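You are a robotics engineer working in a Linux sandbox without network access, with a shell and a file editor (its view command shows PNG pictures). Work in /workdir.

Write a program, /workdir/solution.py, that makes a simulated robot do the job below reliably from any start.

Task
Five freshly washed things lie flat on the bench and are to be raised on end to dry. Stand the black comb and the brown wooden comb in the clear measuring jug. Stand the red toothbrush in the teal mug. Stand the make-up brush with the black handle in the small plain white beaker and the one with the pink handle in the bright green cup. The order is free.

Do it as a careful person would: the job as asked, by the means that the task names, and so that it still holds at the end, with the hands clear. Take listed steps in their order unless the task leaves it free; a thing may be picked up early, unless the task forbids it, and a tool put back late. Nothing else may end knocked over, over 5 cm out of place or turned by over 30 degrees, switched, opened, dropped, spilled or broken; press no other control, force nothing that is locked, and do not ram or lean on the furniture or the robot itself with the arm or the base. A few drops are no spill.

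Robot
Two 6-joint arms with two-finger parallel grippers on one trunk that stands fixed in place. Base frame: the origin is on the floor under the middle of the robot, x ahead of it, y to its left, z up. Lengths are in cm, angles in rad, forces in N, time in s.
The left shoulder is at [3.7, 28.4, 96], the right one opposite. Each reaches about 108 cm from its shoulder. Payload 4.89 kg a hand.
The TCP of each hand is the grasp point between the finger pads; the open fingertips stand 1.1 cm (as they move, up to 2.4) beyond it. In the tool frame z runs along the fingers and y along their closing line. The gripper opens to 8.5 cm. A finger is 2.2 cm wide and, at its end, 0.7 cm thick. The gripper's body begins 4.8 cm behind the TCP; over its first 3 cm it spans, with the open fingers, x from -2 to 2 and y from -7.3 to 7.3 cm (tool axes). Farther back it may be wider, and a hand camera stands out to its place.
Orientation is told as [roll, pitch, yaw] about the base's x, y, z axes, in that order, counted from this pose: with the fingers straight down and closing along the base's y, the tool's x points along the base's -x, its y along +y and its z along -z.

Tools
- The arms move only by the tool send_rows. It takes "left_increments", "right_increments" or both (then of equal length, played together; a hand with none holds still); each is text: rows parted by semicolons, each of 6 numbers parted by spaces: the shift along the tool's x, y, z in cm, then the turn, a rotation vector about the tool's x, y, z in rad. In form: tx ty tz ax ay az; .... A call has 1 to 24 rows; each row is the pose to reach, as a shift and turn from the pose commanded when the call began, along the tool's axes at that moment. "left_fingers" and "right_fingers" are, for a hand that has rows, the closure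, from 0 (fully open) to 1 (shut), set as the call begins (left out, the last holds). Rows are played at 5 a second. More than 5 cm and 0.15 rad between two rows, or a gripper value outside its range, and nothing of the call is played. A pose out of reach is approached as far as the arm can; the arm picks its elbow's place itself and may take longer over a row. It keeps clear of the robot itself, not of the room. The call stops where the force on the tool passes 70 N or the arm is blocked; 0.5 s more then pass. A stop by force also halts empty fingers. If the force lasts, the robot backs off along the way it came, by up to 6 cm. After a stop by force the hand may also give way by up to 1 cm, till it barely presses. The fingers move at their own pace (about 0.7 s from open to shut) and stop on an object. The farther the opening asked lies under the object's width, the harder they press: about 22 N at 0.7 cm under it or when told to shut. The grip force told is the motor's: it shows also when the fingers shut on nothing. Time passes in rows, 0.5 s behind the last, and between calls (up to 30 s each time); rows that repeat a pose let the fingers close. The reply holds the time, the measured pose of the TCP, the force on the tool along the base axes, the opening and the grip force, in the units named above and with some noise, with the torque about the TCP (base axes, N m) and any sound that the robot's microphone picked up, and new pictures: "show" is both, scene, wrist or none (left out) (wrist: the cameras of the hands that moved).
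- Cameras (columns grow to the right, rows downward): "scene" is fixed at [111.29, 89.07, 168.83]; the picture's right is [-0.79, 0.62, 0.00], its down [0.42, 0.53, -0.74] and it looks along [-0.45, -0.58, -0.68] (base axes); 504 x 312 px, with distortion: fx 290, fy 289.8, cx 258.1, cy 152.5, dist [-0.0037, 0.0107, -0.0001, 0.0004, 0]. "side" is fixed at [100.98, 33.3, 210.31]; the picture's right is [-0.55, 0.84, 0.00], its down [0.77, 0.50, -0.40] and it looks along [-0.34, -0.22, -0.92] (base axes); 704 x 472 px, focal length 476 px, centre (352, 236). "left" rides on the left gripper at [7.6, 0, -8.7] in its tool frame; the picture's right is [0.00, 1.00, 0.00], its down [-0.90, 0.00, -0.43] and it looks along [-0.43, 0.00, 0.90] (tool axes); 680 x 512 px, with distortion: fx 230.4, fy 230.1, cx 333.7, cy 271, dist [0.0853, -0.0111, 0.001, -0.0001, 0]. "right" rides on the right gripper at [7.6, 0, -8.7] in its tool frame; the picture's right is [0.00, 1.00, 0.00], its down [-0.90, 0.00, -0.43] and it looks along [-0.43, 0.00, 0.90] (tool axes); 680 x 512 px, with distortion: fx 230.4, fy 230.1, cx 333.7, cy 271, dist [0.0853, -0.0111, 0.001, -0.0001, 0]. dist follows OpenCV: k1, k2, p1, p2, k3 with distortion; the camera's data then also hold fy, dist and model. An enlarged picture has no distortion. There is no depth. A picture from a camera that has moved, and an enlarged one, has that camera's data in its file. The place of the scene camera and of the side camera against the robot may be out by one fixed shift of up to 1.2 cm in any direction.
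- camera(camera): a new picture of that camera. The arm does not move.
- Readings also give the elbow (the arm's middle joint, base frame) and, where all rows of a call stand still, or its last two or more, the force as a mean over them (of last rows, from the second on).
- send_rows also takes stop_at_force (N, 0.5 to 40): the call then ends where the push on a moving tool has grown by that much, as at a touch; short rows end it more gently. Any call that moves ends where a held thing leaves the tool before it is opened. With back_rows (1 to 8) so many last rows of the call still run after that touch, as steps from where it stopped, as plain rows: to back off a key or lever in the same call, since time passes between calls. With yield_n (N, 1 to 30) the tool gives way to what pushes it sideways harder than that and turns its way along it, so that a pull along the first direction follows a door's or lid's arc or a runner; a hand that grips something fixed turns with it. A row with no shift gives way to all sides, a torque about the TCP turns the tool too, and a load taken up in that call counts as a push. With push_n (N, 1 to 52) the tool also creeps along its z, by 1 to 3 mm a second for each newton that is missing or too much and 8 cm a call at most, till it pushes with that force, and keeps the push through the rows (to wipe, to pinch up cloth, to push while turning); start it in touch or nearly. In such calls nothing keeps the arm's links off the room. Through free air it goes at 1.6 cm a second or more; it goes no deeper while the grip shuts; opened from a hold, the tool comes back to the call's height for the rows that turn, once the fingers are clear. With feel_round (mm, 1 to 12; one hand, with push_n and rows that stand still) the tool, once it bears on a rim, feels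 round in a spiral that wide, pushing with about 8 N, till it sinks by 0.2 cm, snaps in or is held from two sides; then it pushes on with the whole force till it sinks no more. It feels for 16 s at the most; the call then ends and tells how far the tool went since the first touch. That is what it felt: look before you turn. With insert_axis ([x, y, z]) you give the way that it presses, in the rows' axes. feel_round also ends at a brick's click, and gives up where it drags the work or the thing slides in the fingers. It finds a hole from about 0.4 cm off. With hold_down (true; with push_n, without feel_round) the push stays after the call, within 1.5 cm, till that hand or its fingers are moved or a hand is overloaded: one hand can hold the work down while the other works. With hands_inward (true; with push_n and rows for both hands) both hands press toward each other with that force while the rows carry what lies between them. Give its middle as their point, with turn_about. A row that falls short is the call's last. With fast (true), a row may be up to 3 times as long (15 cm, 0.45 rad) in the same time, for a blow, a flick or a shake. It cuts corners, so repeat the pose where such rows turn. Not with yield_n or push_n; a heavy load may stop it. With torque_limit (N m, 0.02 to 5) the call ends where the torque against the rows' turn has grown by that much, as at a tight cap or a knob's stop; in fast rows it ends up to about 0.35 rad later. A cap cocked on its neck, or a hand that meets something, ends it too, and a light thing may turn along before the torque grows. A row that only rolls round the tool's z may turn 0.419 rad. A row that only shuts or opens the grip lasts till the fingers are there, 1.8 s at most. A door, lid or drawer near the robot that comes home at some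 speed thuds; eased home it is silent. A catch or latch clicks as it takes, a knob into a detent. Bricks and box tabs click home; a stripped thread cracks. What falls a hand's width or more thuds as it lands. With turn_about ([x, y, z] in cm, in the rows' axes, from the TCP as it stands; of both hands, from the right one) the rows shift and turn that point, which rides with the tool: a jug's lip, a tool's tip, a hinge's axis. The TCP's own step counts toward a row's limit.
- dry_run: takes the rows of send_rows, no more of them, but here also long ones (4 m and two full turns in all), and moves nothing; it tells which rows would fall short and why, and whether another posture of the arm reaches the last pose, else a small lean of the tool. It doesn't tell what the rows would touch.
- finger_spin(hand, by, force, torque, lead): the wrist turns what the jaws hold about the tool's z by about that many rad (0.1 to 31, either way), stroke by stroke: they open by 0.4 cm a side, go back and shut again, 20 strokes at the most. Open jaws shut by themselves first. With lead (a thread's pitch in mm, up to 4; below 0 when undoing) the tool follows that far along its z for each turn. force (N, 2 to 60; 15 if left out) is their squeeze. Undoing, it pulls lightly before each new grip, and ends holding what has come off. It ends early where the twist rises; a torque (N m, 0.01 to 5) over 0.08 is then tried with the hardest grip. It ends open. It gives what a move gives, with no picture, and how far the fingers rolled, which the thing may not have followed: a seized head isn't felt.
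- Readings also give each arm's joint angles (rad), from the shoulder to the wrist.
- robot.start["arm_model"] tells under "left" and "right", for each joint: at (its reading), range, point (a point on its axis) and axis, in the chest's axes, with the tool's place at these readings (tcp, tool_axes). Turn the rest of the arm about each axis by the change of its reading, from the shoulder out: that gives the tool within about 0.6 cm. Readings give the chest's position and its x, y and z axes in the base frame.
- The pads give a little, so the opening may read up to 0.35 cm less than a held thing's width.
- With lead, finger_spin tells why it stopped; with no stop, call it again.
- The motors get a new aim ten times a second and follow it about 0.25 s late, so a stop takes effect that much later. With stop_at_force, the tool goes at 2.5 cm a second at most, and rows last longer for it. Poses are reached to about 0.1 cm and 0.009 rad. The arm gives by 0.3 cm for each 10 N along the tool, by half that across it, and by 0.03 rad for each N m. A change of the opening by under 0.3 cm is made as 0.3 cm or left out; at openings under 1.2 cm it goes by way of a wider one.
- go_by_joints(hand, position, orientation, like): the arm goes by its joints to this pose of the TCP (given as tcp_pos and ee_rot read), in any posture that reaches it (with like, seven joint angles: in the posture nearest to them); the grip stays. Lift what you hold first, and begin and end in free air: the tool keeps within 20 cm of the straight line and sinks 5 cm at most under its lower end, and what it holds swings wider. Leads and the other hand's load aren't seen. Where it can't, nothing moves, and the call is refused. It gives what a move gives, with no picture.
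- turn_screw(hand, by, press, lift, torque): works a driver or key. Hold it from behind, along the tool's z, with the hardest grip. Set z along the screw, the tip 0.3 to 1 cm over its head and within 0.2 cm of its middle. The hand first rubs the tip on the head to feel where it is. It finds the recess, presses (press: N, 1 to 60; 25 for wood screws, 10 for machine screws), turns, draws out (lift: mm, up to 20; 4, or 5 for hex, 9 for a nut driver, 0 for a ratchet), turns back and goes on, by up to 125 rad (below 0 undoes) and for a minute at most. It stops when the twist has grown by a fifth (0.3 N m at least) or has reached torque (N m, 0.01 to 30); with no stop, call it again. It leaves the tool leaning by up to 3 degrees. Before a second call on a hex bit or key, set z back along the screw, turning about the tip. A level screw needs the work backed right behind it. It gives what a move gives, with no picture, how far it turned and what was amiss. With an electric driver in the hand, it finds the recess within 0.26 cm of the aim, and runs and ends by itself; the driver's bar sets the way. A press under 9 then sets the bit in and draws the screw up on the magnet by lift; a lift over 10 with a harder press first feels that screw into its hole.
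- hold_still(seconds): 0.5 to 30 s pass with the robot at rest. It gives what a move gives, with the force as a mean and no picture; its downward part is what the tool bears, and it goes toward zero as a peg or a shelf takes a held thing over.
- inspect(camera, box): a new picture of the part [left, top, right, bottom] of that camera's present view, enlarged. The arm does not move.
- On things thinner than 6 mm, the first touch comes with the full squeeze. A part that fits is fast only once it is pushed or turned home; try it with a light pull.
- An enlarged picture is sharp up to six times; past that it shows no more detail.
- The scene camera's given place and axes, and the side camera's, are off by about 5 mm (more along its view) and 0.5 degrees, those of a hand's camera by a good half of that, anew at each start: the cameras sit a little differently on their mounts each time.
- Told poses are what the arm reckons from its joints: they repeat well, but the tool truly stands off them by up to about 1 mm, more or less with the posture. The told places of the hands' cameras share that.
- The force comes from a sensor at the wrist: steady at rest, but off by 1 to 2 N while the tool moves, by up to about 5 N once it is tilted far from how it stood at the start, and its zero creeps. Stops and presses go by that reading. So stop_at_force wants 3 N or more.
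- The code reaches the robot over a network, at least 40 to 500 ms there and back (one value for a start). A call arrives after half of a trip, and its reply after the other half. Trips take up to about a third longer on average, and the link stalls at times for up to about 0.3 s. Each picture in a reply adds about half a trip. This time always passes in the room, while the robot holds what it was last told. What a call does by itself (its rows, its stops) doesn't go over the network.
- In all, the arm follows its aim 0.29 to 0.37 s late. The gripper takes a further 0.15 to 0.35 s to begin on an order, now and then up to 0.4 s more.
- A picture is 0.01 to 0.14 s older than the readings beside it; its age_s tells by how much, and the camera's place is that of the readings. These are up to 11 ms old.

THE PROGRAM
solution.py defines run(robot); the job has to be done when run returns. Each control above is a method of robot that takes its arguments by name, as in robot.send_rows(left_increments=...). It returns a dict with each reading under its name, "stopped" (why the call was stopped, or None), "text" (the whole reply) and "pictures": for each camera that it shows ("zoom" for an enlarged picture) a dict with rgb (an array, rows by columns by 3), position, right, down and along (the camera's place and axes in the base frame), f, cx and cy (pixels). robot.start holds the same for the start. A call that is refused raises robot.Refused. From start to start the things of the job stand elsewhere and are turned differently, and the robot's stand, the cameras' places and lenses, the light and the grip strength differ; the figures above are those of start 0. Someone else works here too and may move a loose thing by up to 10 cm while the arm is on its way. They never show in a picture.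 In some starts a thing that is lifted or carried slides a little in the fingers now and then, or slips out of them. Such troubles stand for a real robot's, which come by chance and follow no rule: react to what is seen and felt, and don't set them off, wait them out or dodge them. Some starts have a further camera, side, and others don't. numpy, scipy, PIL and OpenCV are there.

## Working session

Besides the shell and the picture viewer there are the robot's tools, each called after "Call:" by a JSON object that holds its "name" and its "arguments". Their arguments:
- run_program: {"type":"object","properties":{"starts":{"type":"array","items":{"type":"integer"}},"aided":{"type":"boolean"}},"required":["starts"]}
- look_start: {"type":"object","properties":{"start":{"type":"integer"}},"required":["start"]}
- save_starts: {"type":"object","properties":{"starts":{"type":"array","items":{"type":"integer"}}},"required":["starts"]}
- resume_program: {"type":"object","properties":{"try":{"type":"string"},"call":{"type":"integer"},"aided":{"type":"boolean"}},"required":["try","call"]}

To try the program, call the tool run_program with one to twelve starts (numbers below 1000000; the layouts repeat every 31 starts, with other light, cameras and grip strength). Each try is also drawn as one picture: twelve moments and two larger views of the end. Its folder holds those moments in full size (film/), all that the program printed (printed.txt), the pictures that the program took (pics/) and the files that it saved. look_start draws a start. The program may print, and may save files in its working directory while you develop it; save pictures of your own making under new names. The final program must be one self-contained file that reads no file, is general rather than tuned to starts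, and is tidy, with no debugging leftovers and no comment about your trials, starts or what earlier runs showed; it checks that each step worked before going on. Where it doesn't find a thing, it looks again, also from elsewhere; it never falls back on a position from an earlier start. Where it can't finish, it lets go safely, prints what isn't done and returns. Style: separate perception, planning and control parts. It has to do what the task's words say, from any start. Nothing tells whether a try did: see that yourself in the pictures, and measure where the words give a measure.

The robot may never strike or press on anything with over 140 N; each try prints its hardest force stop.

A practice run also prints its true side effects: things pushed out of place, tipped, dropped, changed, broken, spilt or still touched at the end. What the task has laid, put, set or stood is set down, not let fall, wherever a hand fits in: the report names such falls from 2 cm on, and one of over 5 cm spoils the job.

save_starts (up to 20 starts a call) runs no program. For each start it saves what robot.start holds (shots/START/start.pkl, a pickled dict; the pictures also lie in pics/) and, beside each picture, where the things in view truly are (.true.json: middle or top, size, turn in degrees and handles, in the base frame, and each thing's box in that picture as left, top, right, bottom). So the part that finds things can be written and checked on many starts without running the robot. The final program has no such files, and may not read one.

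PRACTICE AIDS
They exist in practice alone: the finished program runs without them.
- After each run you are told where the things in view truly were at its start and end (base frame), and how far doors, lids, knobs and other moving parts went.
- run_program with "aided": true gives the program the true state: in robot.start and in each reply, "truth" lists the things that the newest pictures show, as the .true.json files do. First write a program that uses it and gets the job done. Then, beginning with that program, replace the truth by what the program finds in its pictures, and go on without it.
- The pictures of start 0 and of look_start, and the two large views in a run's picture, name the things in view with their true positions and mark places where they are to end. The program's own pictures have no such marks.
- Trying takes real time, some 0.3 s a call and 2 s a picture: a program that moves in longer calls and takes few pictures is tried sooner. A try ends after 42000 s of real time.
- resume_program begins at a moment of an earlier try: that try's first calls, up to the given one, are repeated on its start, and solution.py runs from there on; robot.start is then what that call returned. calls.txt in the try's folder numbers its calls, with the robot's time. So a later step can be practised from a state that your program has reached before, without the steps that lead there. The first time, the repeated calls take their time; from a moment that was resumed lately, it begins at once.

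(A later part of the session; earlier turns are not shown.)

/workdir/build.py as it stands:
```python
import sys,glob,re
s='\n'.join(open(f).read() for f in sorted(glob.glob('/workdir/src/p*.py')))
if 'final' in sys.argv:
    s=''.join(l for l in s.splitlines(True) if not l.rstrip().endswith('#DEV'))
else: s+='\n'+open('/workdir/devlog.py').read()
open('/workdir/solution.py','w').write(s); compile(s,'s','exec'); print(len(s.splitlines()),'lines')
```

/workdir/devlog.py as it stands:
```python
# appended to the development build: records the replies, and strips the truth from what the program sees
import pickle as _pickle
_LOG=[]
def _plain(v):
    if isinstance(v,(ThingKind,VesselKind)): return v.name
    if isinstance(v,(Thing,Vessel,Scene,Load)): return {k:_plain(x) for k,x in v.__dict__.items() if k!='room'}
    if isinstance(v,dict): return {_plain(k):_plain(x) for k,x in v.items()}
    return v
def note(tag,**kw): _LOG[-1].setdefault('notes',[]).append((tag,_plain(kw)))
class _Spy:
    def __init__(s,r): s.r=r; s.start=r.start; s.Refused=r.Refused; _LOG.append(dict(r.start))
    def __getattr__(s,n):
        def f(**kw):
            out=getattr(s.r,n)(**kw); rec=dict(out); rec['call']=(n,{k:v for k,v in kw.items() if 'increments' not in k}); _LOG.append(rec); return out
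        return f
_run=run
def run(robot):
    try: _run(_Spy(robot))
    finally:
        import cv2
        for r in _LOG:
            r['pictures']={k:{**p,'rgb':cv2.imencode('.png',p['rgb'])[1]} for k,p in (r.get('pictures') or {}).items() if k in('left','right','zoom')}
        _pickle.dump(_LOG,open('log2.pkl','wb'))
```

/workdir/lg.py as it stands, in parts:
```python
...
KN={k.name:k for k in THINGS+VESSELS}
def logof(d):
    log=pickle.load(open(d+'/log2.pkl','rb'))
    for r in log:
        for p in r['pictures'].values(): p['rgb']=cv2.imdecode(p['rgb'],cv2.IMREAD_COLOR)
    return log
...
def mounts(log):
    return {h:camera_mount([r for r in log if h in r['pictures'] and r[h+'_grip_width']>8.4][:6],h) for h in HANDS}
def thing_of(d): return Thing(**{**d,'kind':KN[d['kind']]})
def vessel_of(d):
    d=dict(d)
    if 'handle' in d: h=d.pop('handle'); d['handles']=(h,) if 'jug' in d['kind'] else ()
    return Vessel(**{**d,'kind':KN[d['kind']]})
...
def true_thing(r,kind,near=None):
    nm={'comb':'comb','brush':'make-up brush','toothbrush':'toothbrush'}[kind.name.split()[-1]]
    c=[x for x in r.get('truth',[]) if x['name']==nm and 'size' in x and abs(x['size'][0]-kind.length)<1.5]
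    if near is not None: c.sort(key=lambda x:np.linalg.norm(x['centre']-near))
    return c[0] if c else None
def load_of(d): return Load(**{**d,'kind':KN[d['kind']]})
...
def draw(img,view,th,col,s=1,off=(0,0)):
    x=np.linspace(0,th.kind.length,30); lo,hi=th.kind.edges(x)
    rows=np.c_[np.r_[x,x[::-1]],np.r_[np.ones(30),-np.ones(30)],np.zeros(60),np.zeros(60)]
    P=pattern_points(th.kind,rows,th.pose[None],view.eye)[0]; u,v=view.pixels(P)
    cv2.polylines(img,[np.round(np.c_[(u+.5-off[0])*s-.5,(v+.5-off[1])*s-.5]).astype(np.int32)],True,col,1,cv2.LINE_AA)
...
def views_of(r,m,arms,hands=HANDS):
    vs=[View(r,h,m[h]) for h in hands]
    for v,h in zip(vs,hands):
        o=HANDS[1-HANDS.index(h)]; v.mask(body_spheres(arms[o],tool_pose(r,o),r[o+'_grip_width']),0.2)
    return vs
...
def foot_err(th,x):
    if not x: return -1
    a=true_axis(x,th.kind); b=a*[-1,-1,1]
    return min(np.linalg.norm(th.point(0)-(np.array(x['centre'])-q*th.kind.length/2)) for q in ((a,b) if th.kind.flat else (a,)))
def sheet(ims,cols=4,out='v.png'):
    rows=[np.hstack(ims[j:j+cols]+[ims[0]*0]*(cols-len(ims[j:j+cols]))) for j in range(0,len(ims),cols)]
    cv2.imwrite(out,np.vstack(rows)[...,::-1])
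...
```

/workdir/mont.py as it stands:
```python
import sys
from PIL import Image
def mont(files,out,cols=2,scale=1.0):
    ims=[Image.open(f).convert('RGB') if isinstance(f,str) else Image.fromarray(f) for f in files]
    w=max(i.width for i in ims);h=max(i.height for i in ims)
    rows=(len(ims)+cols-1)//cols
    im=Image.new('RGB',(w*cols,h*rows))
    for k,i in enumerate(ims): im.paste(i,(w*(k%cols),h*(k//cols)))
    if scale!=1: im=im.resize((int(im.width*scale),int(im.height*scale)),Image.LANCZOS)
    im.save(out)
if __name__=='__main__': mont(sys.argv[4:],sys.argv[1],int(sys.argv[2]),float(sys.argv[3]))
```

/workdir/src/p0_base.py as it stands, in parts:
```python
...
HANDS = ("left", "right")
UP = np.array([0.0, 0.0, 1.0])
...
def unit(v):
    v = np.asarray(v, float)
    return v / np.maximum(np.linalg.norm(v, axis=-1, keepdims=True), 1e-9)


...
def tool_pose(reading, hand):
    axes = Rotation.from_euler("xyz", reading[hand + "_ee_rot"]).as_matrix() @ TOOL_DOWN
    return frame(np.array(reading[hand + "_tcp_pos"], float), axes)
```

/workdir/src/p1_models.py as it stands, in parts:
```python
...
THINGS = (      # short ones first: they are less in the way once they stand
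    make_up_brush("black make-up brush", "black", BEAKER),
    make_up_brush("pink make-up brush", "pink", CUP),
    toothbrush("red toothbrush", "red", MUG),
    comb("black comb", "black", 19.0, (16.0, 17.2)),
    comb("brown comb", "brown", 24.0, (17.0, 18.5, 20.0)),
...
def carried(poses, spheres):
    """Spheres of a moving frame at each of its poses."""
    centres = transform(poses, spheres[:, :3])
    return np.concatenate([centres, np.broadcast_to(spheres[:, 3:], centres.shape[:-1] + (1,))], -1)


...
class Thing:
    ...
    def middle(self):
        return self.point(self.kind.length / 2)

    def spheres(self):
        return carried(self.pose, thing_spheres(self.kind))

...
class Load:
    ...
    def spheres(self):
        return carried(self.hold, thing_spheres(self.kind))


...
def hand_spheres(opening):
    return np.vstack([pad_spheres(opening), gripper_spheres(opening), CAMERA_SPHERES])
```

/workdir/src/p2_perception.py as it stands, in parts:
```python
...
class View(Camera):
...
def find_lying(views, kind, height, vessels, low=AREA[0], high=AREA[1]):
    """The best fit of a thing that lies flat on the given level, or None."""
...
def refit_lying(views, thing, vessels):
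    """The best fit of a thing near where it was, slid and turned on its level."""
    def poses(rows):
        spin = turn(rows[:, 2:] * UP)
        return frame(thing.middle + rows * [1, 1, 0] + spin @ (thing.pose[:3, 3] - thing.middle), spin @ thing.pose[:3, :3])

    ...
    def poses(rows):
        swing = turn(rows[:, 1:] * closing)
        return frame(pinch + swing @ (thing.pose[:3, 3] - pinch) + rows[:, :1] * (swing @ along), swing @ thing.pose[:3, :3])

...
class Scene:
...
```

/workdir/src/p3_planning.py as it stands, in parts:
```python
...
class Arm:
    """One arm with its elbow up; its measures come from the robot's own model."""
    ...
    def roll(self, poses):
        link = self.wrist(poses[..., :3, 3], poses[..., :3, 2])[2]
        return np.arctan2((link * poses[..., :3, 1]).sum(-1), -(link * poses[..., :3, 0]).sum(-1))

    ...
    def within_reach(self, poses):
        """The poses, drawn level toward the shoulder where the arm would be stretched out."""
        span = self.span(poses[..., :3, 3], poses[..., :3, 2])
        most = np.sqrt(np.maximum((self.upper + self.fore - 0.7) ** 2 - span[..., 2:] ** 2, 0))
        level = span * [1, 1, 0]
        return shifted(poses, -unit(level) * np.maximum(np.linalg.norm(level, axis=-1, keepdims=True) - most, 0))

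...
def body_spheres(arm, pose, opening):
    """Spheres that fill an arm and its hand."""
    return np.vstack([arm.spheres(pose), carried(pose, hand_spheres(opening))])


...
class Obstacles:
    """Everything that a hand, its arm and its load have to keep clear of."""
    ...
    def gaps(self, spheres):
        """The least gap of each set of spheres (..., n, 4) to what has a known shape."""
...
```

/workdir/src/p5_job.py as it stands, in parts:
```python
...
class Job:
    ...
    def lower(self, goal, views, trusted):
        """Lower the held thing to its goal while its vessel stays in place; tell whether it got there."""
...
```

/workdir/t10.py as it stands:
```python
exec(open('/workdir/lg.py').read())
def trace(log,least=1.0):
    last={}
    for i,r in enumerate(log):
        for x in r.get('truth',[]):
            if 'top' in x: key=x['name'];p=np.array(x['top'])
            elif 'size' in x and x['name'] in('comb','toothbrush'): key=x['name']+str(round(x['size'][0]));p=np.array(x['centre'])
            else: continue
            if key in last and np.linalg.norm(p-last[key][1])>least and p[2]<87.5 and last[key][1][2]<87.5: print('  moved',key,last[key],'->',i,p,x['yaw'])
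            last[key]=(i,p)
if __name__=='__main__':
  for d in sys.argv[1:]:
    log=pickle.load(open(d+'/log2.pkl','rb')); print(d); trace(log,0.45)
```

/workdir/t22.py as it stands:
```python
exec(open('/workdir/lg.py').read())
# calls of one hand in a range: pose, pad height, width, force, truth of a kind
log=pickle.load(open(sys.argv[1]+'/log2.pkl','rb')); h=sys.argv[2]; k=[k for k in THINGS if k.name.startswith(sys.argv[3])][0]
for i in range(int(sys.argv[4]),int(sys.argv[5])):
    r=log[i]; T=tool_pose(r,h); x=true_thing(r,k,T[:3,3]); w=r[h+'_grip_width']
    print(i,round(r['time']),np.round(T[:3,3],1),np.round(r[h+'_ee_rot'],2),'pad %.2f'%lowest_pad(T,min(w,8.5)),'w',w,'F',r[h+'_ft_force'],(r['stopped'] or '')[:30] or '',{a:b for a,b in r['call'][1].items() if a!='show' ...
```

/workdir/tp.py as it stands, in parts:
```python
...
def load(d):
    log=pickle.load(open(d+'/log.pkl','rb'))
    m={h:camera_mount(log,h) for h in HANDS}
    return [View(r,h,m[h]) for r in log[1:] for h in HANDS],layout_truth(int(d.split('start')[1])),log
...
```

```bash
cd /workdir
cat > t33.py <<'E'
exec(open('/workdir/lg.py').read())
for d in sys.argv[1:]:
    log=pickle.load(open(d+'/log2.pkl','rb'))
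    for i,r in enumerate(log):
        for t,n in r.get('notes',[]):
            if t=='slip':
                h=n['hand']; j=i
                while log[j]['call'][1].get(h+'_fingers')!=1: j-=1
                print(d[5:],n['kind'],h,j,i)
                for q in log[j:i+1]:
                    if h+'_increments' or 1: print('   ',round(q['time'],1),np.round(q[h+'_tcp_pos'],1),np.round(q[h+'_ee_rot'],2),'w',q[h+'_grip_width'],'g',q[h+'_grasp_force'],(q['stopped'] or '')[:70], [l[:90] for l in q['text'].split('\n') if 'sound' in l.lower() or 'thud' in l])
E
python3 t33.py runs/012_start69 runs/012_start72 runs/012_start73 runs/011_start16
```

```text
012_start69 red toothbrush right 74 78
    224.6 [ 64.1 -58.7  88.7] [ 0.   -0.62 -0.7 ] w 0.59 g 29.9  []
    226.9 [ 64.1 -58.7  90.2] [ 0.   -0.62 -0.7 ] w 0.59 g 29.8  []
    228.8 [ 64.1 -58.7  93.3] [ 0.   -0.62 -0.7 ] w 0.59 g 29.9  []
    234.8 [ 64.1 -58.7  93.3] [ 0.   -0.62 -0.7 ] w 0.59 g 29.5  []
    236.7 [ 64.  -58.7 104.2] [ 0.   -0.62 -0.7 ] w 0.0 g 22.0 stopped in row 6 (right hand): the held thing left the tool; the comma ['heard: thud']
012_start72 red toothbrush right 77 79
    222.9 [ 67.4 -49.6  88.7] [-0.01  0.63 -2.08] w 0.6 g 29.2  []
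    225.1 [ 67.4 -49.6  90.2] [-0.01  0.63 -2.08] w 0.6 g 29.5  []
    226.6 [ 67.4 -49.6  93.2] [-0.01  0.63 -2.08] w 0.0 g 23.1 stopped in row 5 (right hand): the held thing left the tool; the comma []
012_start73 red toothbrush right 74 76
    220.2 [ 73.5 -56.4  88.7] [-0.    0.63 -0.26] w 0.61 g 32.5  []
    222.4 [ 73.5 -56.4  90.2] [-0.    0.63 -0.26] w 0.61 g 32.3  []
    223.8 [ 73.4 -56.3  93.2] [-0.    0.63 -0.26] w 0.0 g 25.4 stopped in row 5 (right hand): the held thing left the tool; the comma []
012_start73 red toothbrush right 146 151
    448.9 [ 73.5 -56.3  88.7] [ 0.    0.62 -0.26] w 0.61 g 32.9  []
    451.1 [ 73.5 -56.3  90.2] [ 0.    0.62 -0.26] w 0.61 g 32.3  []
    452.9 [ 73.5 -56.3  93.2] [ 0.    0.63 -0.26] w 0.61 g 32.7  []
    457.0 [ 73.5 -56.3  93.2] [ 0.    0.63 -0.26] w 0.61 g 32.5  []
    460.8 [ 73.5 -56.4  93.2] [ 0.    0.63 -0.26] w 0.61 g 32.5  []
    462.8 [ 72.7 -56.  105.1] [ 0.    0.63 -0.26] w 0.0 g 27.3 stopped in row 7 (right hand): the held thing left the tool; the comma []
012_start73 brown comb right 206 211
    628.2 [55.  31.1 88.6] [ 0.    0.63 -2.87] w 2.8 g 34.0  []
    630.5 [55.  31.1 90. ] [ 0.    0.63 -2.87] w 2.8 g 33.8  []
    632.3 [55.  31.1 93. ] [ 0.    0.63 -2.87] w 2.8 g 33.9  []
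    635.0 [55.  31.1 93. ] [ 0.    0.63 -2.87] w 2.8 g 33.4  []
    638.7 [55.  31.1 93. ] [ 0.    0.63 -2.87] w 2.8 g 33.7  []
    640.8 [56.6 28.4 98.6] [-0.33  0.49  3.02] w 0.0 g 27.5 stopped in row 7 (right hand): the held thing left the tool; the comma []
011_start16 black comb left 107 112
    301.9 [76.4 38.4 88.6] [0.   0.25 1.8 ] w 1.65 g 40.5  []
    304.1 [76.4 38.4 90.2] [0.   0.25 1.8 ] w 1.65 g 40.1  []
    305.8 [76.4 38.4 93.2] [0.   0.25 1.8 ] w 1.65 g 39.9  []
    311.2 [ 75.8  37.  101.2] [-0.09  0.03  0.71] w 1.65 g 39.6  []
    316.4 [ 75.   35.2 101.2] [ 0.1   0.04 -0.58] w 1.65 g 40.1  []
    317.6 [ 74.9  35.  101.2] [ 0.1   0.1  -0.79] w 0.0 g 31.8 stopped in row 4 (left hand): the held thing left the tool; the comman []
```

```bash
cd /workdir; sed -n 76,82p runs/012_start72/calls.txt | cut -c1-260; cp solution.py /tmp/sol_dev.py
cat src/p0_base.py > solution.py; cat >> solution.py <<'E'

from PIL import Image
def run(robot):
    r=robot.start; ims=[]
    def z():
        p=robot.inspect(camera='right',box=[274,250,394,370])
        ims.append(cv2.resize(p['pictures']['zoom']['rgb'],(420,420)))
        print(p['time'],p['right_tcp_pos'],p['right_grip_width'],p['right_grasp_force'],[(x['centre'],x['tilt']) for x in p.get('truth',[]) if x['name']=='toothbrush'])
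    z()
    T=tool_pose(r,'right'); d=T[:3,:3].T@UP
    for k in range(5):
        robot.send_rows(right_increments='; '.join('%f %f %f 0 0 0'%tuple(d*s) for s in(.4,.8,1.2,1.5,1.5)))
        z()
    Image.fromarray(np.vstack([np.hstack(ims[:3]),np.hstack(ims[3:])])).save('pinch.png')
E
```

```text
76 220.7 s send_rows
77 222.9 s send_rows
78 225.1 s send_rows
79 226.6 s send_rows
80 229.2 s send_rows
81 232.7 s send_rows
82 236.1 s send_rows
```

Call:
{"name": "resume_program", "arguments": {"try": "012_start72", "call": 77, "aided": true}}

```text
start 72: the program crashed; ended at 223 s after 1 calls; force stops 0; side effects: toothbrush is still touched; picture: runs/013_start72/film.png
truly, at the start (base frame, cm): toothbrush middle [69.7, -45.2, 86.7], turned -119.0 degrees; tooth mug top [57.1, -25.9, 86.5], turned -14.0 degrees; comb middle [66.4, 51.7, 86.2], turned 85.0 degrees; bench jug top [70.2, 12.7, 86.4], turned -1.0 degrees; comb middle [56.4, 48.4, 86.2], turned -87.0 degrees; make-up brush middle [81.3, -6.0, 87.0], turned -86.0 degrees; rinse beaker top [55.8, 20.8, 86.5], turned 107.0 degrees; make-up brush middle [86.2, -6.0, 87.0], turned -95.0 degrees; soda cup top [68.0, -6.6, 86.5], turned -156.0 degrees; tooth mug middle [57.1, -25.9, 91.0], turned -14.0 degrees; rinsing beaker middle [55.8, 20.8, 90.0], turned 107.0 degrees; ultraviolet steriliser box lid middle [84.9, 39.0, 91.7], turned to -0.0 degrees (shut 0.0, open 100.0); ultraviolet steriliser box start button middle [82.8, 25.9, 91.2], slid to -0.0 (shut 0.0, open 0.3); bench jug middle [71.7, 12.7, 93.2], turned -1.0 degrees; weighing cup middle [68.0, -6.6, 89.8], turned -156.0 degrees; ultraviolet steriliser box middle [85.0, 36.6, 88.5], turned -90.0 degrees
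truly, at the end (base frame, cm): toothbrush middle [69.7, -45.2, 86.8], turned -118.0 degrees; tooth mug top [57.1, -25.9, 86.5], turned -14.0 degrees; comb middle [66.4, 51.7, 86.2], turned 85.0 degrees; bench jug top [70.2, 12.7, 86.4], turned -1.0 degrees; comb middle [56.4, 48.4, 86.2], turned -87.0 degrees; make-up brush middle [56.9, 22.4, 93.9], turned 54.0 degrees; rinse beaker top [55.8, 20.8, 86.5], turned 107.0 degrees; make-up brush middle [70.4, -5.2, 93.9], turned 28.0 degrees; soda cup top [68.0, -6.6, 86.5], turned -156.0 degrees; heated roller middle [86.2, -35.1, 89.0], turned -90.0 degrees; tooth mug middle [57.1, -25.9, 91.0], turned -14.0 degrees; heated roller middle [85.0, -29.9, 89.0], turned -90.0 degrees; straightener arm middle [96.3, -55.4, 87.8], turned to 9.0 degrees (shut 0.0, open 9.0); silicone heat mat middle [97.5, -57.0, 86.1], turned -90.0 degrees; heated roller middle [86.2, -24.7, 89.0], turned -90.0 degrees; hair straightener middle [97.5, -58.0, 87.8], turned -90.0 degrees
truly, parts that move: ultraviolet steriliser box lid turns from 0 (shut) to 100 (open) degrees: -0 at the start, -0 to -0 on the way, -0 at the end; ultraviolet steriliser box start button slides from 0 (shut) to 3 (open) mm: -0 at the start, -0 to -0 on the way, -0 at the end; electric toothbrush power button slides from 0 (shut) to 3 (open) mm: -0 at the start, -0 to -0 on the way, -0 at the end; brush washer switch slides from 0 (shut) to 18 (open) mm: 0 at the start, 0 to 0 on the way, 0 at the end; wax warmer dial turns from 0 (shut) to 180 (open) degrees: 0 at the start, 0 to 0 on the way, 0 at the end; ultrasonic cleaner lid turns from 0 (shut) to 105 (open) degrees: -0 at the start, -0 to -0 on the way, -0 at the end; ultrasonic cleaner start button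 slides from 0 (shut) to 3 (open) mm: -0 at the start, -0 to -0 on the way, -0 at the end; brush washer pad turns from 0 (shut) to 360 (open) degrees: 0 at the start, 0 to 0 on the way, 0 at the end
Traceback (most recent call last):
  File "solution.py", line 76, in run
    z()
    ~^^
  File "solution.py", line 75, in z
    print(p['time'],p['right_tcp_pos'],p['right_grip_width'],p['right_grasp_force'],[(x['centre'],x['tilt']) for x in p.get('truth',[]) if x['name']=='toothbrush'])
          ~^^^^^^^^
KeyError: 'time'
```

```bash
cd /workdir; cat src/p0_base.py > solution.py; cat >> solution.py <<'E'

from PIL import Image
def run(robot):
    r=robot.start; ims=[]
    def z(r):
        p=robot.inspect(camera='right',box=[274,200,394,320])
        ims.append(cv2.resize(p['pictures']['zoom']['rgb'],(420,420)))
        print(r['time'],r['right_tcp_pos'],r['right_grip_width'],r['right_grasp_force'],[(x['centre'],x['tilt']) for x in p.get('truth',[]) if x['name']=='toothbrush'])
    z(r)
    T=tool_pose(r,'right'); d=T[:3,:3].T@UP
    for k in range(5):
        z(robot.send_rows(right_increments='; '.join('%f %f %f 0 0 0'%tuple(d*s) for s in(.4,.8,1.2,1.5,1.5))))
    Image.fromarray(np.vstack([np.hstack(ims[:3]),np.hstack(ims[3:])])).save('pinch.png')
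E
```

```text
(no output)
```

Call:
{"name": "resume_program", "arguments": {"try": "012_start72", "call": 77, "aided": true}}

```text
start 72: the program ran to its end; ended at 233 s after 11 calls; force stops 0; side effects: toothbrush is still touched; picture: runs/014_start72/film.png
truly, at the start (base frame, cm): toothbrush middle [69.7, -45.2, 86.7], turned -119.0 degrees; tooth mug top [57.1, -25.9, 86.5], turned -14.0 degrees; comb middle [66.4, 51.7, 86.2], turned 85.0 degrees; bench jug top [70.2, 12.7, 86.4], turned -1.0 degrees; comb middle [56.4, 48.4, 86.2], turned -87.0 degrees; make-up brush middle [81.3, -6.0, 87.0], turned -86.0 degrees; rinse beaker top [55.8, 20.8, 86.5], turned 107.0 degrees; make-up brush middle [86.2, -6.0, 87.0], turned -95.0 degrees; soda cup top [68.0, -6.6, 86.5], turned -156.0 degrees; tooth mug middle [57.1, -25.9, 91.0], turned -14.0 degrees; rinsing beaker middle [55.8, 20.8, 90.0], turned 107.0 degrees; ultraviolet steriliser box lid middle [84.9, 39.0, 91.7], turned to -0.0 degrees (shut 0.0, open 100.0); ultraviolet steriliser box start button middle [82.8, 25.9, 91.2], slid to -0.0 (shut 0.0, open 0.3); bench jug middle [71.7, 12.7, 93.2], turned -1.0 degrees; weighing cup middle [68.0, -6.6, 89.8], turned -156.0 degrees; ultraviolet steriliser box middle [85.0, 36.6, 88.5], turned -90.0 degrees
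truly, at the end (base frame, cm): toothbrush middle [69.7, -45.2, 94.2], turned -118.0 degrees; tooth mug top [57.1, -25.9, 86.5], turned -14.0 degrees; comb middle [66.4, 51.7, 86.2], turned 85.0 degrees; bench jug top [70.2, 12.7, 86.4], turned -1.0 degrees; comb middle [56.4, 48.4, 86.2], turned -87.0 degrees; make-up brush middle [56.9, 22.4, 93.9], turned 54.0 degrees; rinse beaker top [55.8, 20.8, 86.5], turned 107.0 degrees; make-up brush middle [70.4, -5.2, 93.9], turned 28.0 degrees; soda cup top [68.0, -6.6, 86.5], turned -156.0 degrees; heated roller middle [86.2, -35.1, 89.0], turned -90.0 degrees; tooth mug middle [57.1, -25.9, 91.0], turned -14.0 degrees; heated roller middle [85.0, -29.9, 89.0], turned -90.0 degrees; straightener arm middle [96.3, -55.4, 87.8], turned to 9.0 degrees (shut 0.0, open 9.0); heated roller middle [86.2, -24.7, 89.0], turned -90.0 degrees; silicone heat mat middle [97.5, -57.0, 86.1], turned -90.0 degrees; hair straightener middle [97.5, -58.0, 87.8], turned -90.0 degrees
truly, parts that move: ultraviolet steriliser box lid turns from 0 (shut) to 100 (open) degrees: -0 at the start, -0 to -0 on the way, -0 at the end; ultraviolet steriliser box start button slides from 0 (shut) to 3 (open) mm: -0 at the start, -0 to -0 on the way, -0 at the end; straightener arm turns from 0 (shut) to 9 (open) degrees: 9 at the start, 9 to 9 on the way, 9 at the end
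222.9 [67.34, -49.54, 88.74] 0.6 29.4 [([69.7, -45.2, 86.8], 0)]
224.8 [67.37, -49.56, 90.23] 0.6 29.5 [([69.7, -45.2, 88.2], 0)]
226.7 [67.33, -49.55, 91.68] 0.6 29.7 [([69.7, -45.2, 89.7], 0)]
228.6 [67.33, -49.56, 93.19] 0.6 29.6 [([69.7, -45.2, 91.2], 0)]
230.6 [67.34, -49.54, 94.73] 0.6 29.6 [([69.7, -45.2, 92.7], 0)]
232.5 [67.32, -49.53, 96.19] 0.6 29.5 [([69.7, -45.2, 94.2], 0)]
```

View /workdir/runs/014_start72/pinch.png

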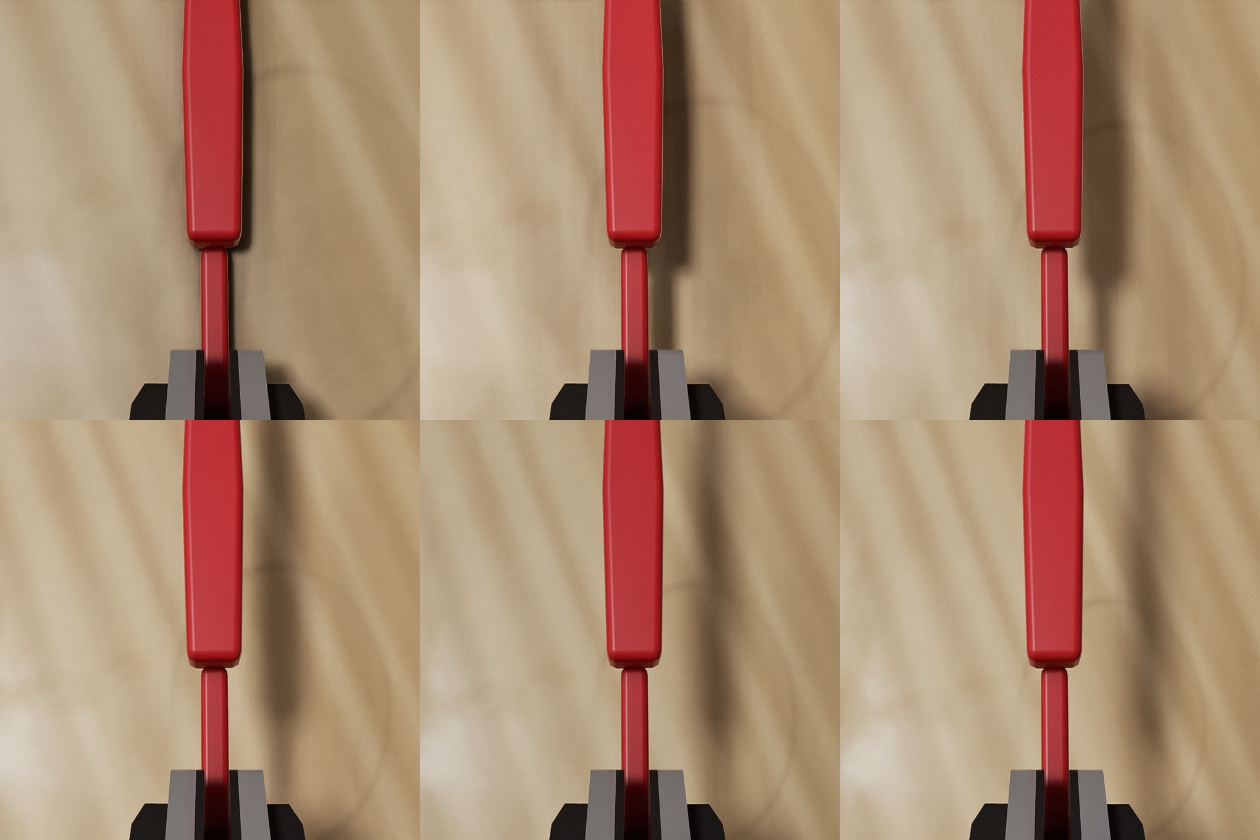

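```bash
cd /workdir; python3 build.py; python3 t10.py runs/012_start73; python3 t22.py runs/012_start73 right brown 196 212 | cut -c1-170;  python3 t22.py runs/012_start73 right brown 248 275 | cut -c1-170; python3 t22.py runs/012_start73 left brown 255 275 | cut -c1-100
```

```text
1882 lines
runs/012_start73
  moved bench jug (289, array([63.3, 14.6, 86.4])) -> 290 [60.5 12.9 86.4] 17.0
196 601 [ 69.3  -1.2 116.8] [ 0.85 -0.38  0.14] pad 112.95 w 4.51 F [0.8, 0.7, -1.3]  {'right_fingers': np.float64(0.47058823529411764)}  
197 606 [ 58.2  16.6 116.8] [-0.65 -0.16  2.2 ] pad 113.13 w 4.51 F [1.3, -0.2, -0.7]    
198 612 [50.  29.6 95.8] [ 0.    0.63 -2.87] pad 93.39 w 4.51 F [1.3, -0.2, -0.3]    
199 613 [50.  29.6 95.8] [ 0.    0.63 -2.87] pad 93.41 w 4.51 F [1.2, -0.2, -0.1]   ([63.6, 33.6, 86.2], 16.0, 0) ['look']
200 615 [53.  30.5 91.8] [ 0.    0.63 -2.87] pad 89.36 w 4.51 F [0.6, -0.2, 0.1]    
201 618 [55.2 31.2 89.6] [ 0.    0.63 -2.86] pad 87.19 w 4.51 F [0.6, -0.5, -0.5]  {'stop_at_force': 7.0}  
202 619 [55.2 31.2 89.6] [ 0.    0.63 -2.86] pad 87.19 w 4.51 F [0.7, -0.4, -0.5]   ([63.6, 33.6, 86.2], 16.0, 0) ['look']
203 621 [55.1 31.2 89.1] [ 0.    0.63 -2.86] pad 86.67 w 4.51 F [1.0, 0.0, -0.3]    
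204 624 [55.  31.1 88.4] [ 0.    0.63 -2.86] pad 85.96 w 4.51 F [1.1, -0.4, 0.1] stopped in row 14 (right hand) {'stop_at_force': 4.0}  
205 626 [55.  31.1 88.5] [ 0.    0.63 -2.87] pad 86.08 w 4.51 F [0.6, 0.0, -0.8]    
206 628 [55.  31.1 88.6] [ 0.    0.63 -2.87] pad 86.00 w 2.8 F [1.1, 0.0, 1.3]  {'right_fingers': 1.0}  
207 630 [55.  31.1 90. ] [ 0.    0.63 -2.87] pad 87.44 w 2.8 F [0.9, -0.2, -1.2]  {'stop_at_force': 7.0}  
208 632 [55.  31.1 93. ] [ 0.    0.63 -2.87] pad 90.42 w 2.8 F [0.8, -0.6, -1.4]    
209 635 [55.  31.1 93. ] [ 0.    0.63 -2.87] pad 90.41 w 2.8 F [1.1, -0.6, -1.5]  {'left_fingers': 0.0}  
210 639 [55.  31.1 93. ] [ 0.    0.63 -2.87] pad 90.41 w 2.8 F [0.9, -0.6, -1.2]    
211 641 [56.6 28.4 98.6] [-0.33  0.49  3.02] pad 95.81 w 0.0 F [1.0, 0.0, -1.3] stopped in row 7 (right hand):   ['slip']
248 768 [ 69.4 -46.9 102.2] [ 0.32  0.2  -1.08] pad 99.39 w 8.51 F [1.0, 0.1, -0.6]    
249 772 [ 73.7 -54.5  98.6] [-0.57  0.35 -2.12] pad 94.80 w 8.51 F [0.1, 0.9, -1.0]    
250 773 [ 73.7 -54.5  98.6] [-0.57  0.36 -2.12] pad 94.81 w 8.51 F [0.1, 1.0, -1.1]   ([62.4, 32.9, 86.2], 22.0, 180) ['look']
251 776 [ 73.7 -54.5 112. ] [-0.57  0.35 -2.13] pad 108.19 w 8.51 F [0.4, 0.7, -1.1]    
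252 781 [ 55. -58. 122.] [-0.  0.  0.] pad 120.90 w 8.51 F [0.7, -0.1, -0.2]    
253 786 [ 68.6  -8.6 105.6] [ 0.3  -0.6   0.19] pad 102.85 w 8.51 F [0.9, -0.9, -1.0]    
254 787 [ 68.6  -8.6 105.6] [ 0.3  -0.6   0.19] pad 102.84 w 8.51 F [0.9, -0.7, -0.7]   ([62.4, 32.9, 86.2], 22.0, 180) ['look']
255 792 [ 68.6  -8.6 105.6] [ 0.3  -0.6   0.19] pad 102.84 w 8.51 F [1.0, -0.9, -0.6]    
256 793 [ 68.6  -8.6 105.6] [ 0.3  -0.6   0.19] pad 102.84 w 8.51 F [1.1, -0.7, -0.8]   ([62.4, 32.9, 86.2], 22.0, 180) ['look']
257 795 [ 68.6  -8.6 112.1] [ 0.3  -0.6   0.19] pad 109.35 w 8.51 F [1.4, -0.5, -1.3]    
258 800 [ 55.  -58.  121.8] [ 0.   -0.01  0.  ] pad 120.74 w 8.51 F [0.4, 0.0, -0.1]    
259 802 [ 55.  -58.  121.8] [ 0.   -0.01  0.  ] pad 120.74 w 8.51 F [0.6, -0.1, -0.2]    
260 807 [ 55.  -58.  121.8] [ 0.   -0.01  0.  ] pad 120.74 w 8.51 F [0.2, -0.3, -0.2]    
261 810 [ 55.  -58.  121.8] [ 0.   -0.01  0.  ] pad 120.74 w 8.51 F [0.1, -0.1, -0.2]    
262 811 [ 55.  -58.  121.8] [ 0.   -0.01  0.  ] pad 120.74 w 8.51 F [0.4, -0.3, -0.3]   ([62.4, 32.9, 86.2], 22.0, 180) ['look']
263 815 [ 55.  -58.  121.8] [ 0.   -0.01  0.  ] pad 120.74 w 8.51 F [0.3, -0.1, -0.1]    
264 819 [ 55.  -58.  121.8] [ 0.   -0.01  0.  ] pad 120.74 w 8.51 F [0.2, 0.1, -0.4]    
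265 820 [ 55.  -58.  121.8] [ 0.   -0.01  0.  ] pad 120.74 w 8.51 F [0.3, 0.0, -0.1]   ([62.4, 32.9, 86.2], 22.0, 180) ['look']
266 822 [ 55.  -58.  121.8] [ 0.   -0.01  0.  ] pad 120.74 w 8.51 F [0.2, 0.1, -0.3]    
267 828 [ 55.  -58.  121.8] [ 0.   -0.01  0.  ] pad 120.74 w 8.51 F [0.8, -0.6, -0.4]    
268 832 [ 55.  -58.  121.8] [ 0.   -0.01  0.  ] pad 120.74 w 8.51 F [0.6, -0.3, -0.2]    
269 832 [ 55.  -58.  121.8] [ 0.   -0.01  0.  ] pad 120.74 w 8.51 F [0.7, -0.5, -0.4]   ([62.4, 32.9, 86.2], 22.0, 180) ['look']
270 836 [ 55.  -58.  121.8] [ 0.   -0.01  0.  ] pad 120.73 w 8.51 F [0.5, -0.5, -0.3]    
271 840 [ 55.  -58.  121.8] [ 0.   -0.01  0.  ] pad 120.74 w 8.51 F [0.3, -0.4, -0.2]    
272 841 [ 55.  -58.  121.8] [ 0.   -0.01  0.  ] pad 120.74 w 8.51 F [0.4, -0.3, 0.0]   ([62.4, 32.9, 86.2], 22.0, 180) ['look']
273 844 [ 55.  -58.  121.8] [ 0.   -0.01  0.  ] pad 120.74 w 8.51 F [0.3, -0.3, -0.1]    
274 848 [ 55.  -58.  121.8] [ 0.   -0.01  0.  ] pad 120.74 w 8.51 F [0.0, -0.3, -0.3]    
255 792 [ 81.3   9.  100.5] [-0.66  0.09 -0.06] pad 96.49 w 8.48 F [0.9, 0.1, 0.2]    
256 793 [ 81.3   9.  100.5] [-0.66  0.09 -0.06] pad 96.50 w 8.48 F [1.0, 0.4, 0.2]   ([62.4, 32.9, 8
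257 795 [ 81.3   9.  100.5] [-0.66  0.09 -0.06] pad 96.49 w 8.48 F [0.7, 0.4, 0.0]    
258 800 [ 81.3   9.  100.5] [-0.66  0.09 -0.06] pad 96.49 w 8.48 F [0.9, 0.0, 0.0]    
259 802 [ 81.2   9.1 112. ] [-0.66  0.09 -0.06] pad 107.98 w 8.48 F [0.8, -0.1, -0.3]    
260 807 [ 54.8  58.  121.8] [-0. -0.  0.] pad 120.72 w 8.48 F [0.9, -0.1, -0.1]    
261 810 [ 65.6  34.4 105.8] [-0.08 -0.66  0.13] pad 103.92 w 8.48 F [-1.2, 0.9, 1.7]    
262 811 [ 65.6  34.4 105.8] [-0.08 -0.66  0.13] pad 103.93 w 8.48 F [-1.2, 1.0, 1.7]   ([62.4, 32.9,
263 815 [ 69.9  42.5 102. ] [-0.31  0.21  1.05] pad 99.23 w 8.48 F [-0.9, -0.3, 0.9]    
264 819 [74.  50.2 98.4] [0.56 0.39 2.08] pad 94.66 w 8.48 F [1.4, 0.3, -0.2]    
265 820 [74.  50.1 98.4] [0.56 0.39 2.08] pad 94.67 w 8.48 F [1.4, 0.3, -0.2]   ([62.4, 32.9, 86.2],
266 822 [ 73.9  50.1 112. ] [0.56 0.39 2.08] pad 108.24 w 8.48 F [2.0, 0.3, -0.7]    
267 828 [ 55.   57.9 122. ] [ 0.   -0.01  0.  ] pad 120.84 w 8.48 F [0.6, 0.4, -0.5]    
268 832 [ 64.9  69.6 105.6] [-0.23 -0.63  0.73] pad 103.15 w 8.48 F [-1.2, 0.7, 1.7]    
269 832 [ 64.9  69.6 105.6] [-0.23 -0.63  0.73] pad 103.16 w 8.48 F [-1.5, 1.1, 1.9]   ([62.4, 32.9,
270 836 [ 72.2  60.6 100.8] [ 0.46  0.05 -0.36] pad 97.56 w 8.48 F [0.0, 2.3, -0.7]    
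271 840 [78.4 53.2 96.7] [-0.23  0.63 -1.42] pad 94.29 w 8.48 F [0.5, 4.3, -1.7]    
272 841 [78.4 53.2 96.7] [-0.23  0.63 -1.42] pad 94.29 w 8.48 F [0.7, 4.4, -1.6]   ([62.4, 32.9, 86.
273 844 [ 78.3  53.2 111.9] [-0.23  0.63 -1.42] pad 109.46 w 8.48 F [1.4, 3.7, -3.0]    
274 848 [ 55.1  58.  122.1] [-0.  0. -0.] pad 120.97 w 8.48 F [0.7, -0.3, -0.2]    
```

View /workdir/runs/012_start73/film.png

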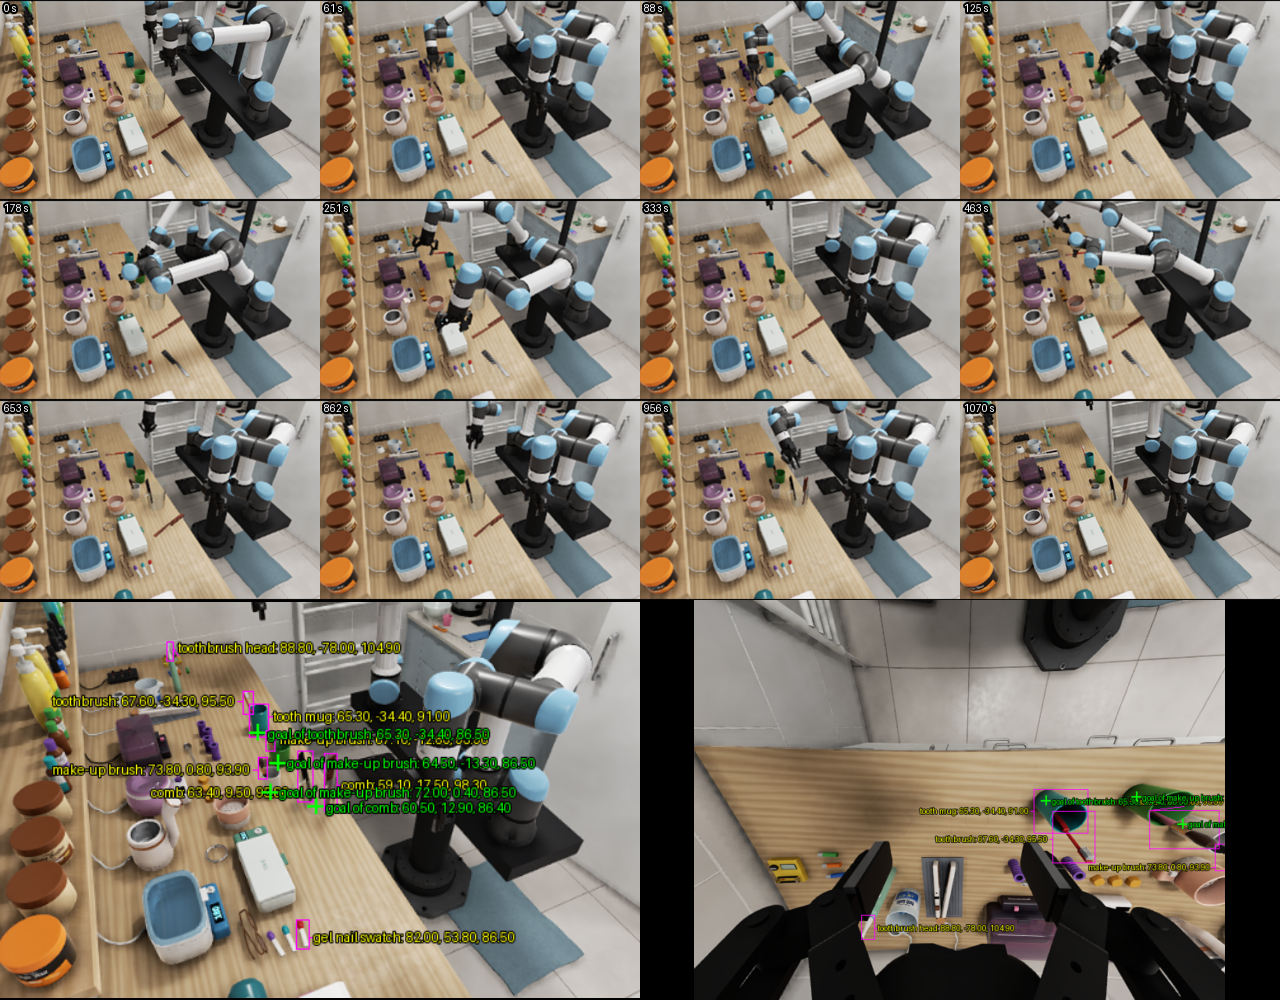

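```bash
cd /workdir; python3 t22.py runs/012_start73 right brown 284 296 | cut -c1-150; python3 t22.py runs/012_start73 left brown 288 291 | cut -c1-100
cat > t34.py <<'E'
exec(open('/workdir/lg.py').read())
log=logof('runs/012_start73'); arms={h:Arm(log[0],h) for h in HANDS}
i=[i for i,r in enumerate(log) if i>285 and any(t=='look' and n['load'] for t,n in r.get('notes',[]))][0]; n=log[i]['notes'][0][1]
def scene_of(d):
    s=Scene(d['height'],d['outline'],{KN[k]:vessel_of(v) for k,v in d['vessels'].items()},{KN[k]:thing_of(v) for k,v in d['things'].items()}); s.room=np.full((2,2,2),9.); return s
s=scene_of(n['scene']); L=load_of(n['load']); goal=tool_pose(log[i],'right')
j=max(k for k in range(i) if log[k]['right_tcp_pos'][2]<94 and log[k]['right_grip_width']<3); start=tool_pose(log[j],'right'); print(i,j)
other=body_spheres(arms['left'],tool_pose(log[i],'left'),8.5)+[0,0,0,3]
arm=arms['right']; print('rolls',arm.roll(np.array([start,goal])),goal[:3,3],start[:3,3],tool_pose(log[i],'left')[:3,3])
ends=np.array([start,goal]); share = np.r_[np.zeros(8), np.linspace(0, 1, 40), np.ones(8)]
lifted = np.r_[np.linspace(0, 1, 8, endpoint=False), np.ones(40), np.linspace(1, 0, 9)[1:]]
blend = np.c_[1 - share, share]; direct, pointing, roll = blend @ ends[:, :3, 3], unit(blend @ ends[:, :3, 2]), blend @ arm.roll(ends)
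for extra in (None, 0, 4, 8, 13, 19, 26):
    rise = 0 if extra is None else lifted * (ends[:, 2, 3].max() + extra - direct[:, 2])
    path = arm.within_reach(arm.poses(direct + np.multiply.outer(rise, UP), pointing, roll))
    A=Obstacles(s); B=Obstacles(Scene(86,s.outline),None,[other]); f=lambda g:'%.1f@%d'%(g.min(),g.argmin())
    print(extra,'scene: load',f(A.gaps(carried(path,L.spheres()))),'hand',f(A.gaps(carried(path,hand_spheres(2.8)))),'| other arm: load',f(B.gaps(carried(path,L.spheres()))),'hand',f(B.gaps(carried(path,hand_spheres(2.8)))),'arm',f(B.gaps(arm.spheres(path))))
E
python3 t34.py
```

```text
284 881 [54.4 29.7 88.5] [-0.01  0.63 -2.76] pad 86.09 w 4.51 F [1.3, -0.6, -0.3]    
285 883 [54.4 29.7 88.6] [-0.    0.63 -2.76] pad 86.00 w 2.8 F [2.1, -1.0, 1.5]  {'right_fingers': 1.0}  
286 886 [54.4 29.7 90. ] [-0.    0.63 -2.76] pad 87.46 w 2.8 F [1.1, -0.5, -1.5]  {'stop_at_force': 7.0}  
287 888 [54.4 29.7 93. ] [-0.    0.63 -2.76] pad 90.46 w 2.8 F [1.3, -0.7, -1.3]    
288 891 [54.4 29.7 93. ] [-0.    0.63 -2.76] pad 90.45 w 2.8 F [1.3, -0.4, -1.2]    
289 896 [ 58.9  22.8 109. ] [-0.6  -0.04  2.57] pad 105.74 w 2.8 F [1.0, -0.1, -1.4]    
290 901 [ 63.1  16.1 123.9] [-0.   -0.75  1.58] pad 121.44 w 2.8 F [0.6, 0.4, -1.9]    
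291 902 [ 63.1  16.1 124. ] [-0.   -0.75  1.58] pad 121.45 w 2.8 F [0.5, 0.5, -1.7]   ([63.3, 17.0, 115.0], -83.0, 99) ['look']
292 904 [ 63.1  16.1 123.9] [ 0.   -0.76  1.56] pad 121.44 w 2.8 F [0.8, 0.7, -2.1]  {'stop_at_force': 7.0}  
293 906 [ 63.1  16.  123.9] [ 0.   -0.76  1.56] pad 121.42 w 2.8 F [0.5, 0.6, -1.8]    
294 907 [ 63.1  16.  123.9] [ 0.   -0.76  1.56] pad 121.42 w 2.8 F [0.7, 0.3, -1.5]   ([63.3, 16.9, 115.0], -87.0, 98) ['look']
295 909 [ 63.1  16.  123.9] [ 0.   -0.76  1.56] pad 121.42 w 2.8 F [0.6, 0.5, -1.7]   ([63.3, 16.9, 115.0], -87.0, 98) ['look']
288 891 [ 71.8  34.  109.9] [-0.75  0.57  0.35] pad 105.72 w 8.48 F [1.1, 0.2, -0.1]    
289 896 [ 71.7  34.  109.9] [-0.75  0.57  0.35] pad 105.73 w 8.48 F [0.7, 0.0, -0.2]    
290 901 [ 71.7  34.  109.9] [-0.75  0.57  0.35] pad 105.72 w 8.48 F [0.8, 0.3, 0.3]    
291 288
rolls [-2.70356767 -1.00863486] [ 63.08  16.11 123.95] [54.44 29.73 93.03] [ 71.74  34.05 109.86]
None scene: load -1.3@36 hand 3.5@19 | other arm: load 5.0@0 hand 5.0@0 arm 5.0@0
0 scene: load 2.8@43 hand 5.0@0 | other arm: load -3.2@7 hand 5.0@0 arm 2.2@5
4 scene: load 4.0@44 hand 5.0@0 | other arm: load -3.4@6 hand 5.0@0 arm 2.2@4
8 scene: load 4.1@55 hand 5.0@0 | other arm: load -3.3@5 hand 5.0@0 arm 2.2@4
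13 scene: load 4.1@55 hand 5.0@0 | other arm: load -3.1@3 hand 5.0@0 arm 2.3@3
19 scene: load 4.1@55 hand 5.0@0 | other arm: load -3.7@4 hand 5.0@0 arm 2.2@3
26 scene: load 4.1@55 hand 5.0@0 | other arm: load -2.3@4 hand 5.0@0 arm 2.4@3
```

```bash
cd /workdir; grep -h "crowded" runs/0*/printed.txt | sort | uniq -c; cat >> lg.py <<'E'
def scene_of(d):
    s=Scene(d['height'],d['outline'],{KN[k]:vessel_of(v) for k,v in d['vessels'].items()},{KN[k]:thing_of(v) for k,v in d['things'].items()}); s.room=np.full((2,2,2),9.); return s
E
cat > t35.py <<'E'
exec(open('/workdir/lg.py').read())
# single-hand looks at one kind: believed pose before the look (blue) and best fit (green)
d,name,lo,hi=sys.argv[1],sys.argv[2],int(sys.argv[3]),int(sys.argv[4]); k=[k for k in THINGS if k.name.startswith(name)][0]
log=logof(d); m=mounts(log); arms={h:Arm(log[0],h) for h in HANDS}; ims=[]
for i,r in enumerate(log):
    for t,n in r.get('notes',[]):
        if t=='look' and len(n['hands'])==1 and lo<=i<hi and k.name in n['scene']['things']:
            h=n['hands'][0]; s=scene_of(n['scene']); th=s.things[k]; T=tool_pose(r,h)
            if np.linalg.norm(T[:3,3]-th.middle)>22: continue
            vs=views_of(r,m,arms,(h,)); V=list(s.vessels.values()); a=refit_lying(vs,th,V); b=find_lying(vs,k,s.height,V,th.middle[:2]-26,th.middle[:2]+26)
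            x=true_thing(r,k,th.middle); print(i,T[:3,3].round(1),'refit %.2f %.1f'%(a.score,foot_err(a,x)),b and 'find %.2f %.1f'%(b.score,foot_err(b,x)),x and (x['centre'],x['yaw'],x['tilt']))
            im=r['pictures'][h]['rgb'].copy(); draw(im,vs[0],a,(0,0,255)); b and draw(im,vs[0],b,(0,255,0)); ims.append(im[0:440,120:560])
sheet(ims[:8],min(4,len(ims)))
E
python3 t10.py runs/012_start66; python3 t35.py runs/012_start66 brown 100 175
```

```text
      1   crowded way left 10.2
      2   crowded way left 71205.6
      1   crowded way right 24.4
      1   crowded way right 25.1
runs/012_start66
  moved comb24 (123, array([61.8, 46.2, 86.2])) -> 124 [62.9 37.4 86.2] -107.0
  moved comb24 (136, array([62.9, 37.4, 86.2])) -> 137 [60.7 37.9 86.3] -125.0
123 [65.8 59.5 95.7] refit 0.97 0.2 find 0.97 0.2 ([61.8, 46.2, 86.2], -107.0, 0)
126 [64.4 54.5 89.6] refit 0.00 8.7 find 0.73 4.5 ([62.9, 37.4, 86.2], -107.0, 0)
130 [68.1 55.2 95.8] refit 0.63 4.1 find 0.95 0.3 ([62.9, 37.4, 86.2], -107.0, 0)
133 [66.6 49.7 89.6] refit 0.65 3.8 find 0.97 0.2 ([62.9, 37.4, 86.2], -107.0, 0)
167 [68.9 49.3 95.9] refit 0.94 0.2 find 0.94 0.1 ([60.7, 37.8, 86.2], -125.0, 0)
170 [65.7 44.9 89.6] refit 0.93 0.3 find 0.93 0.3 ([60.7, 37.8, 86.2], -125.0, 0)
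```

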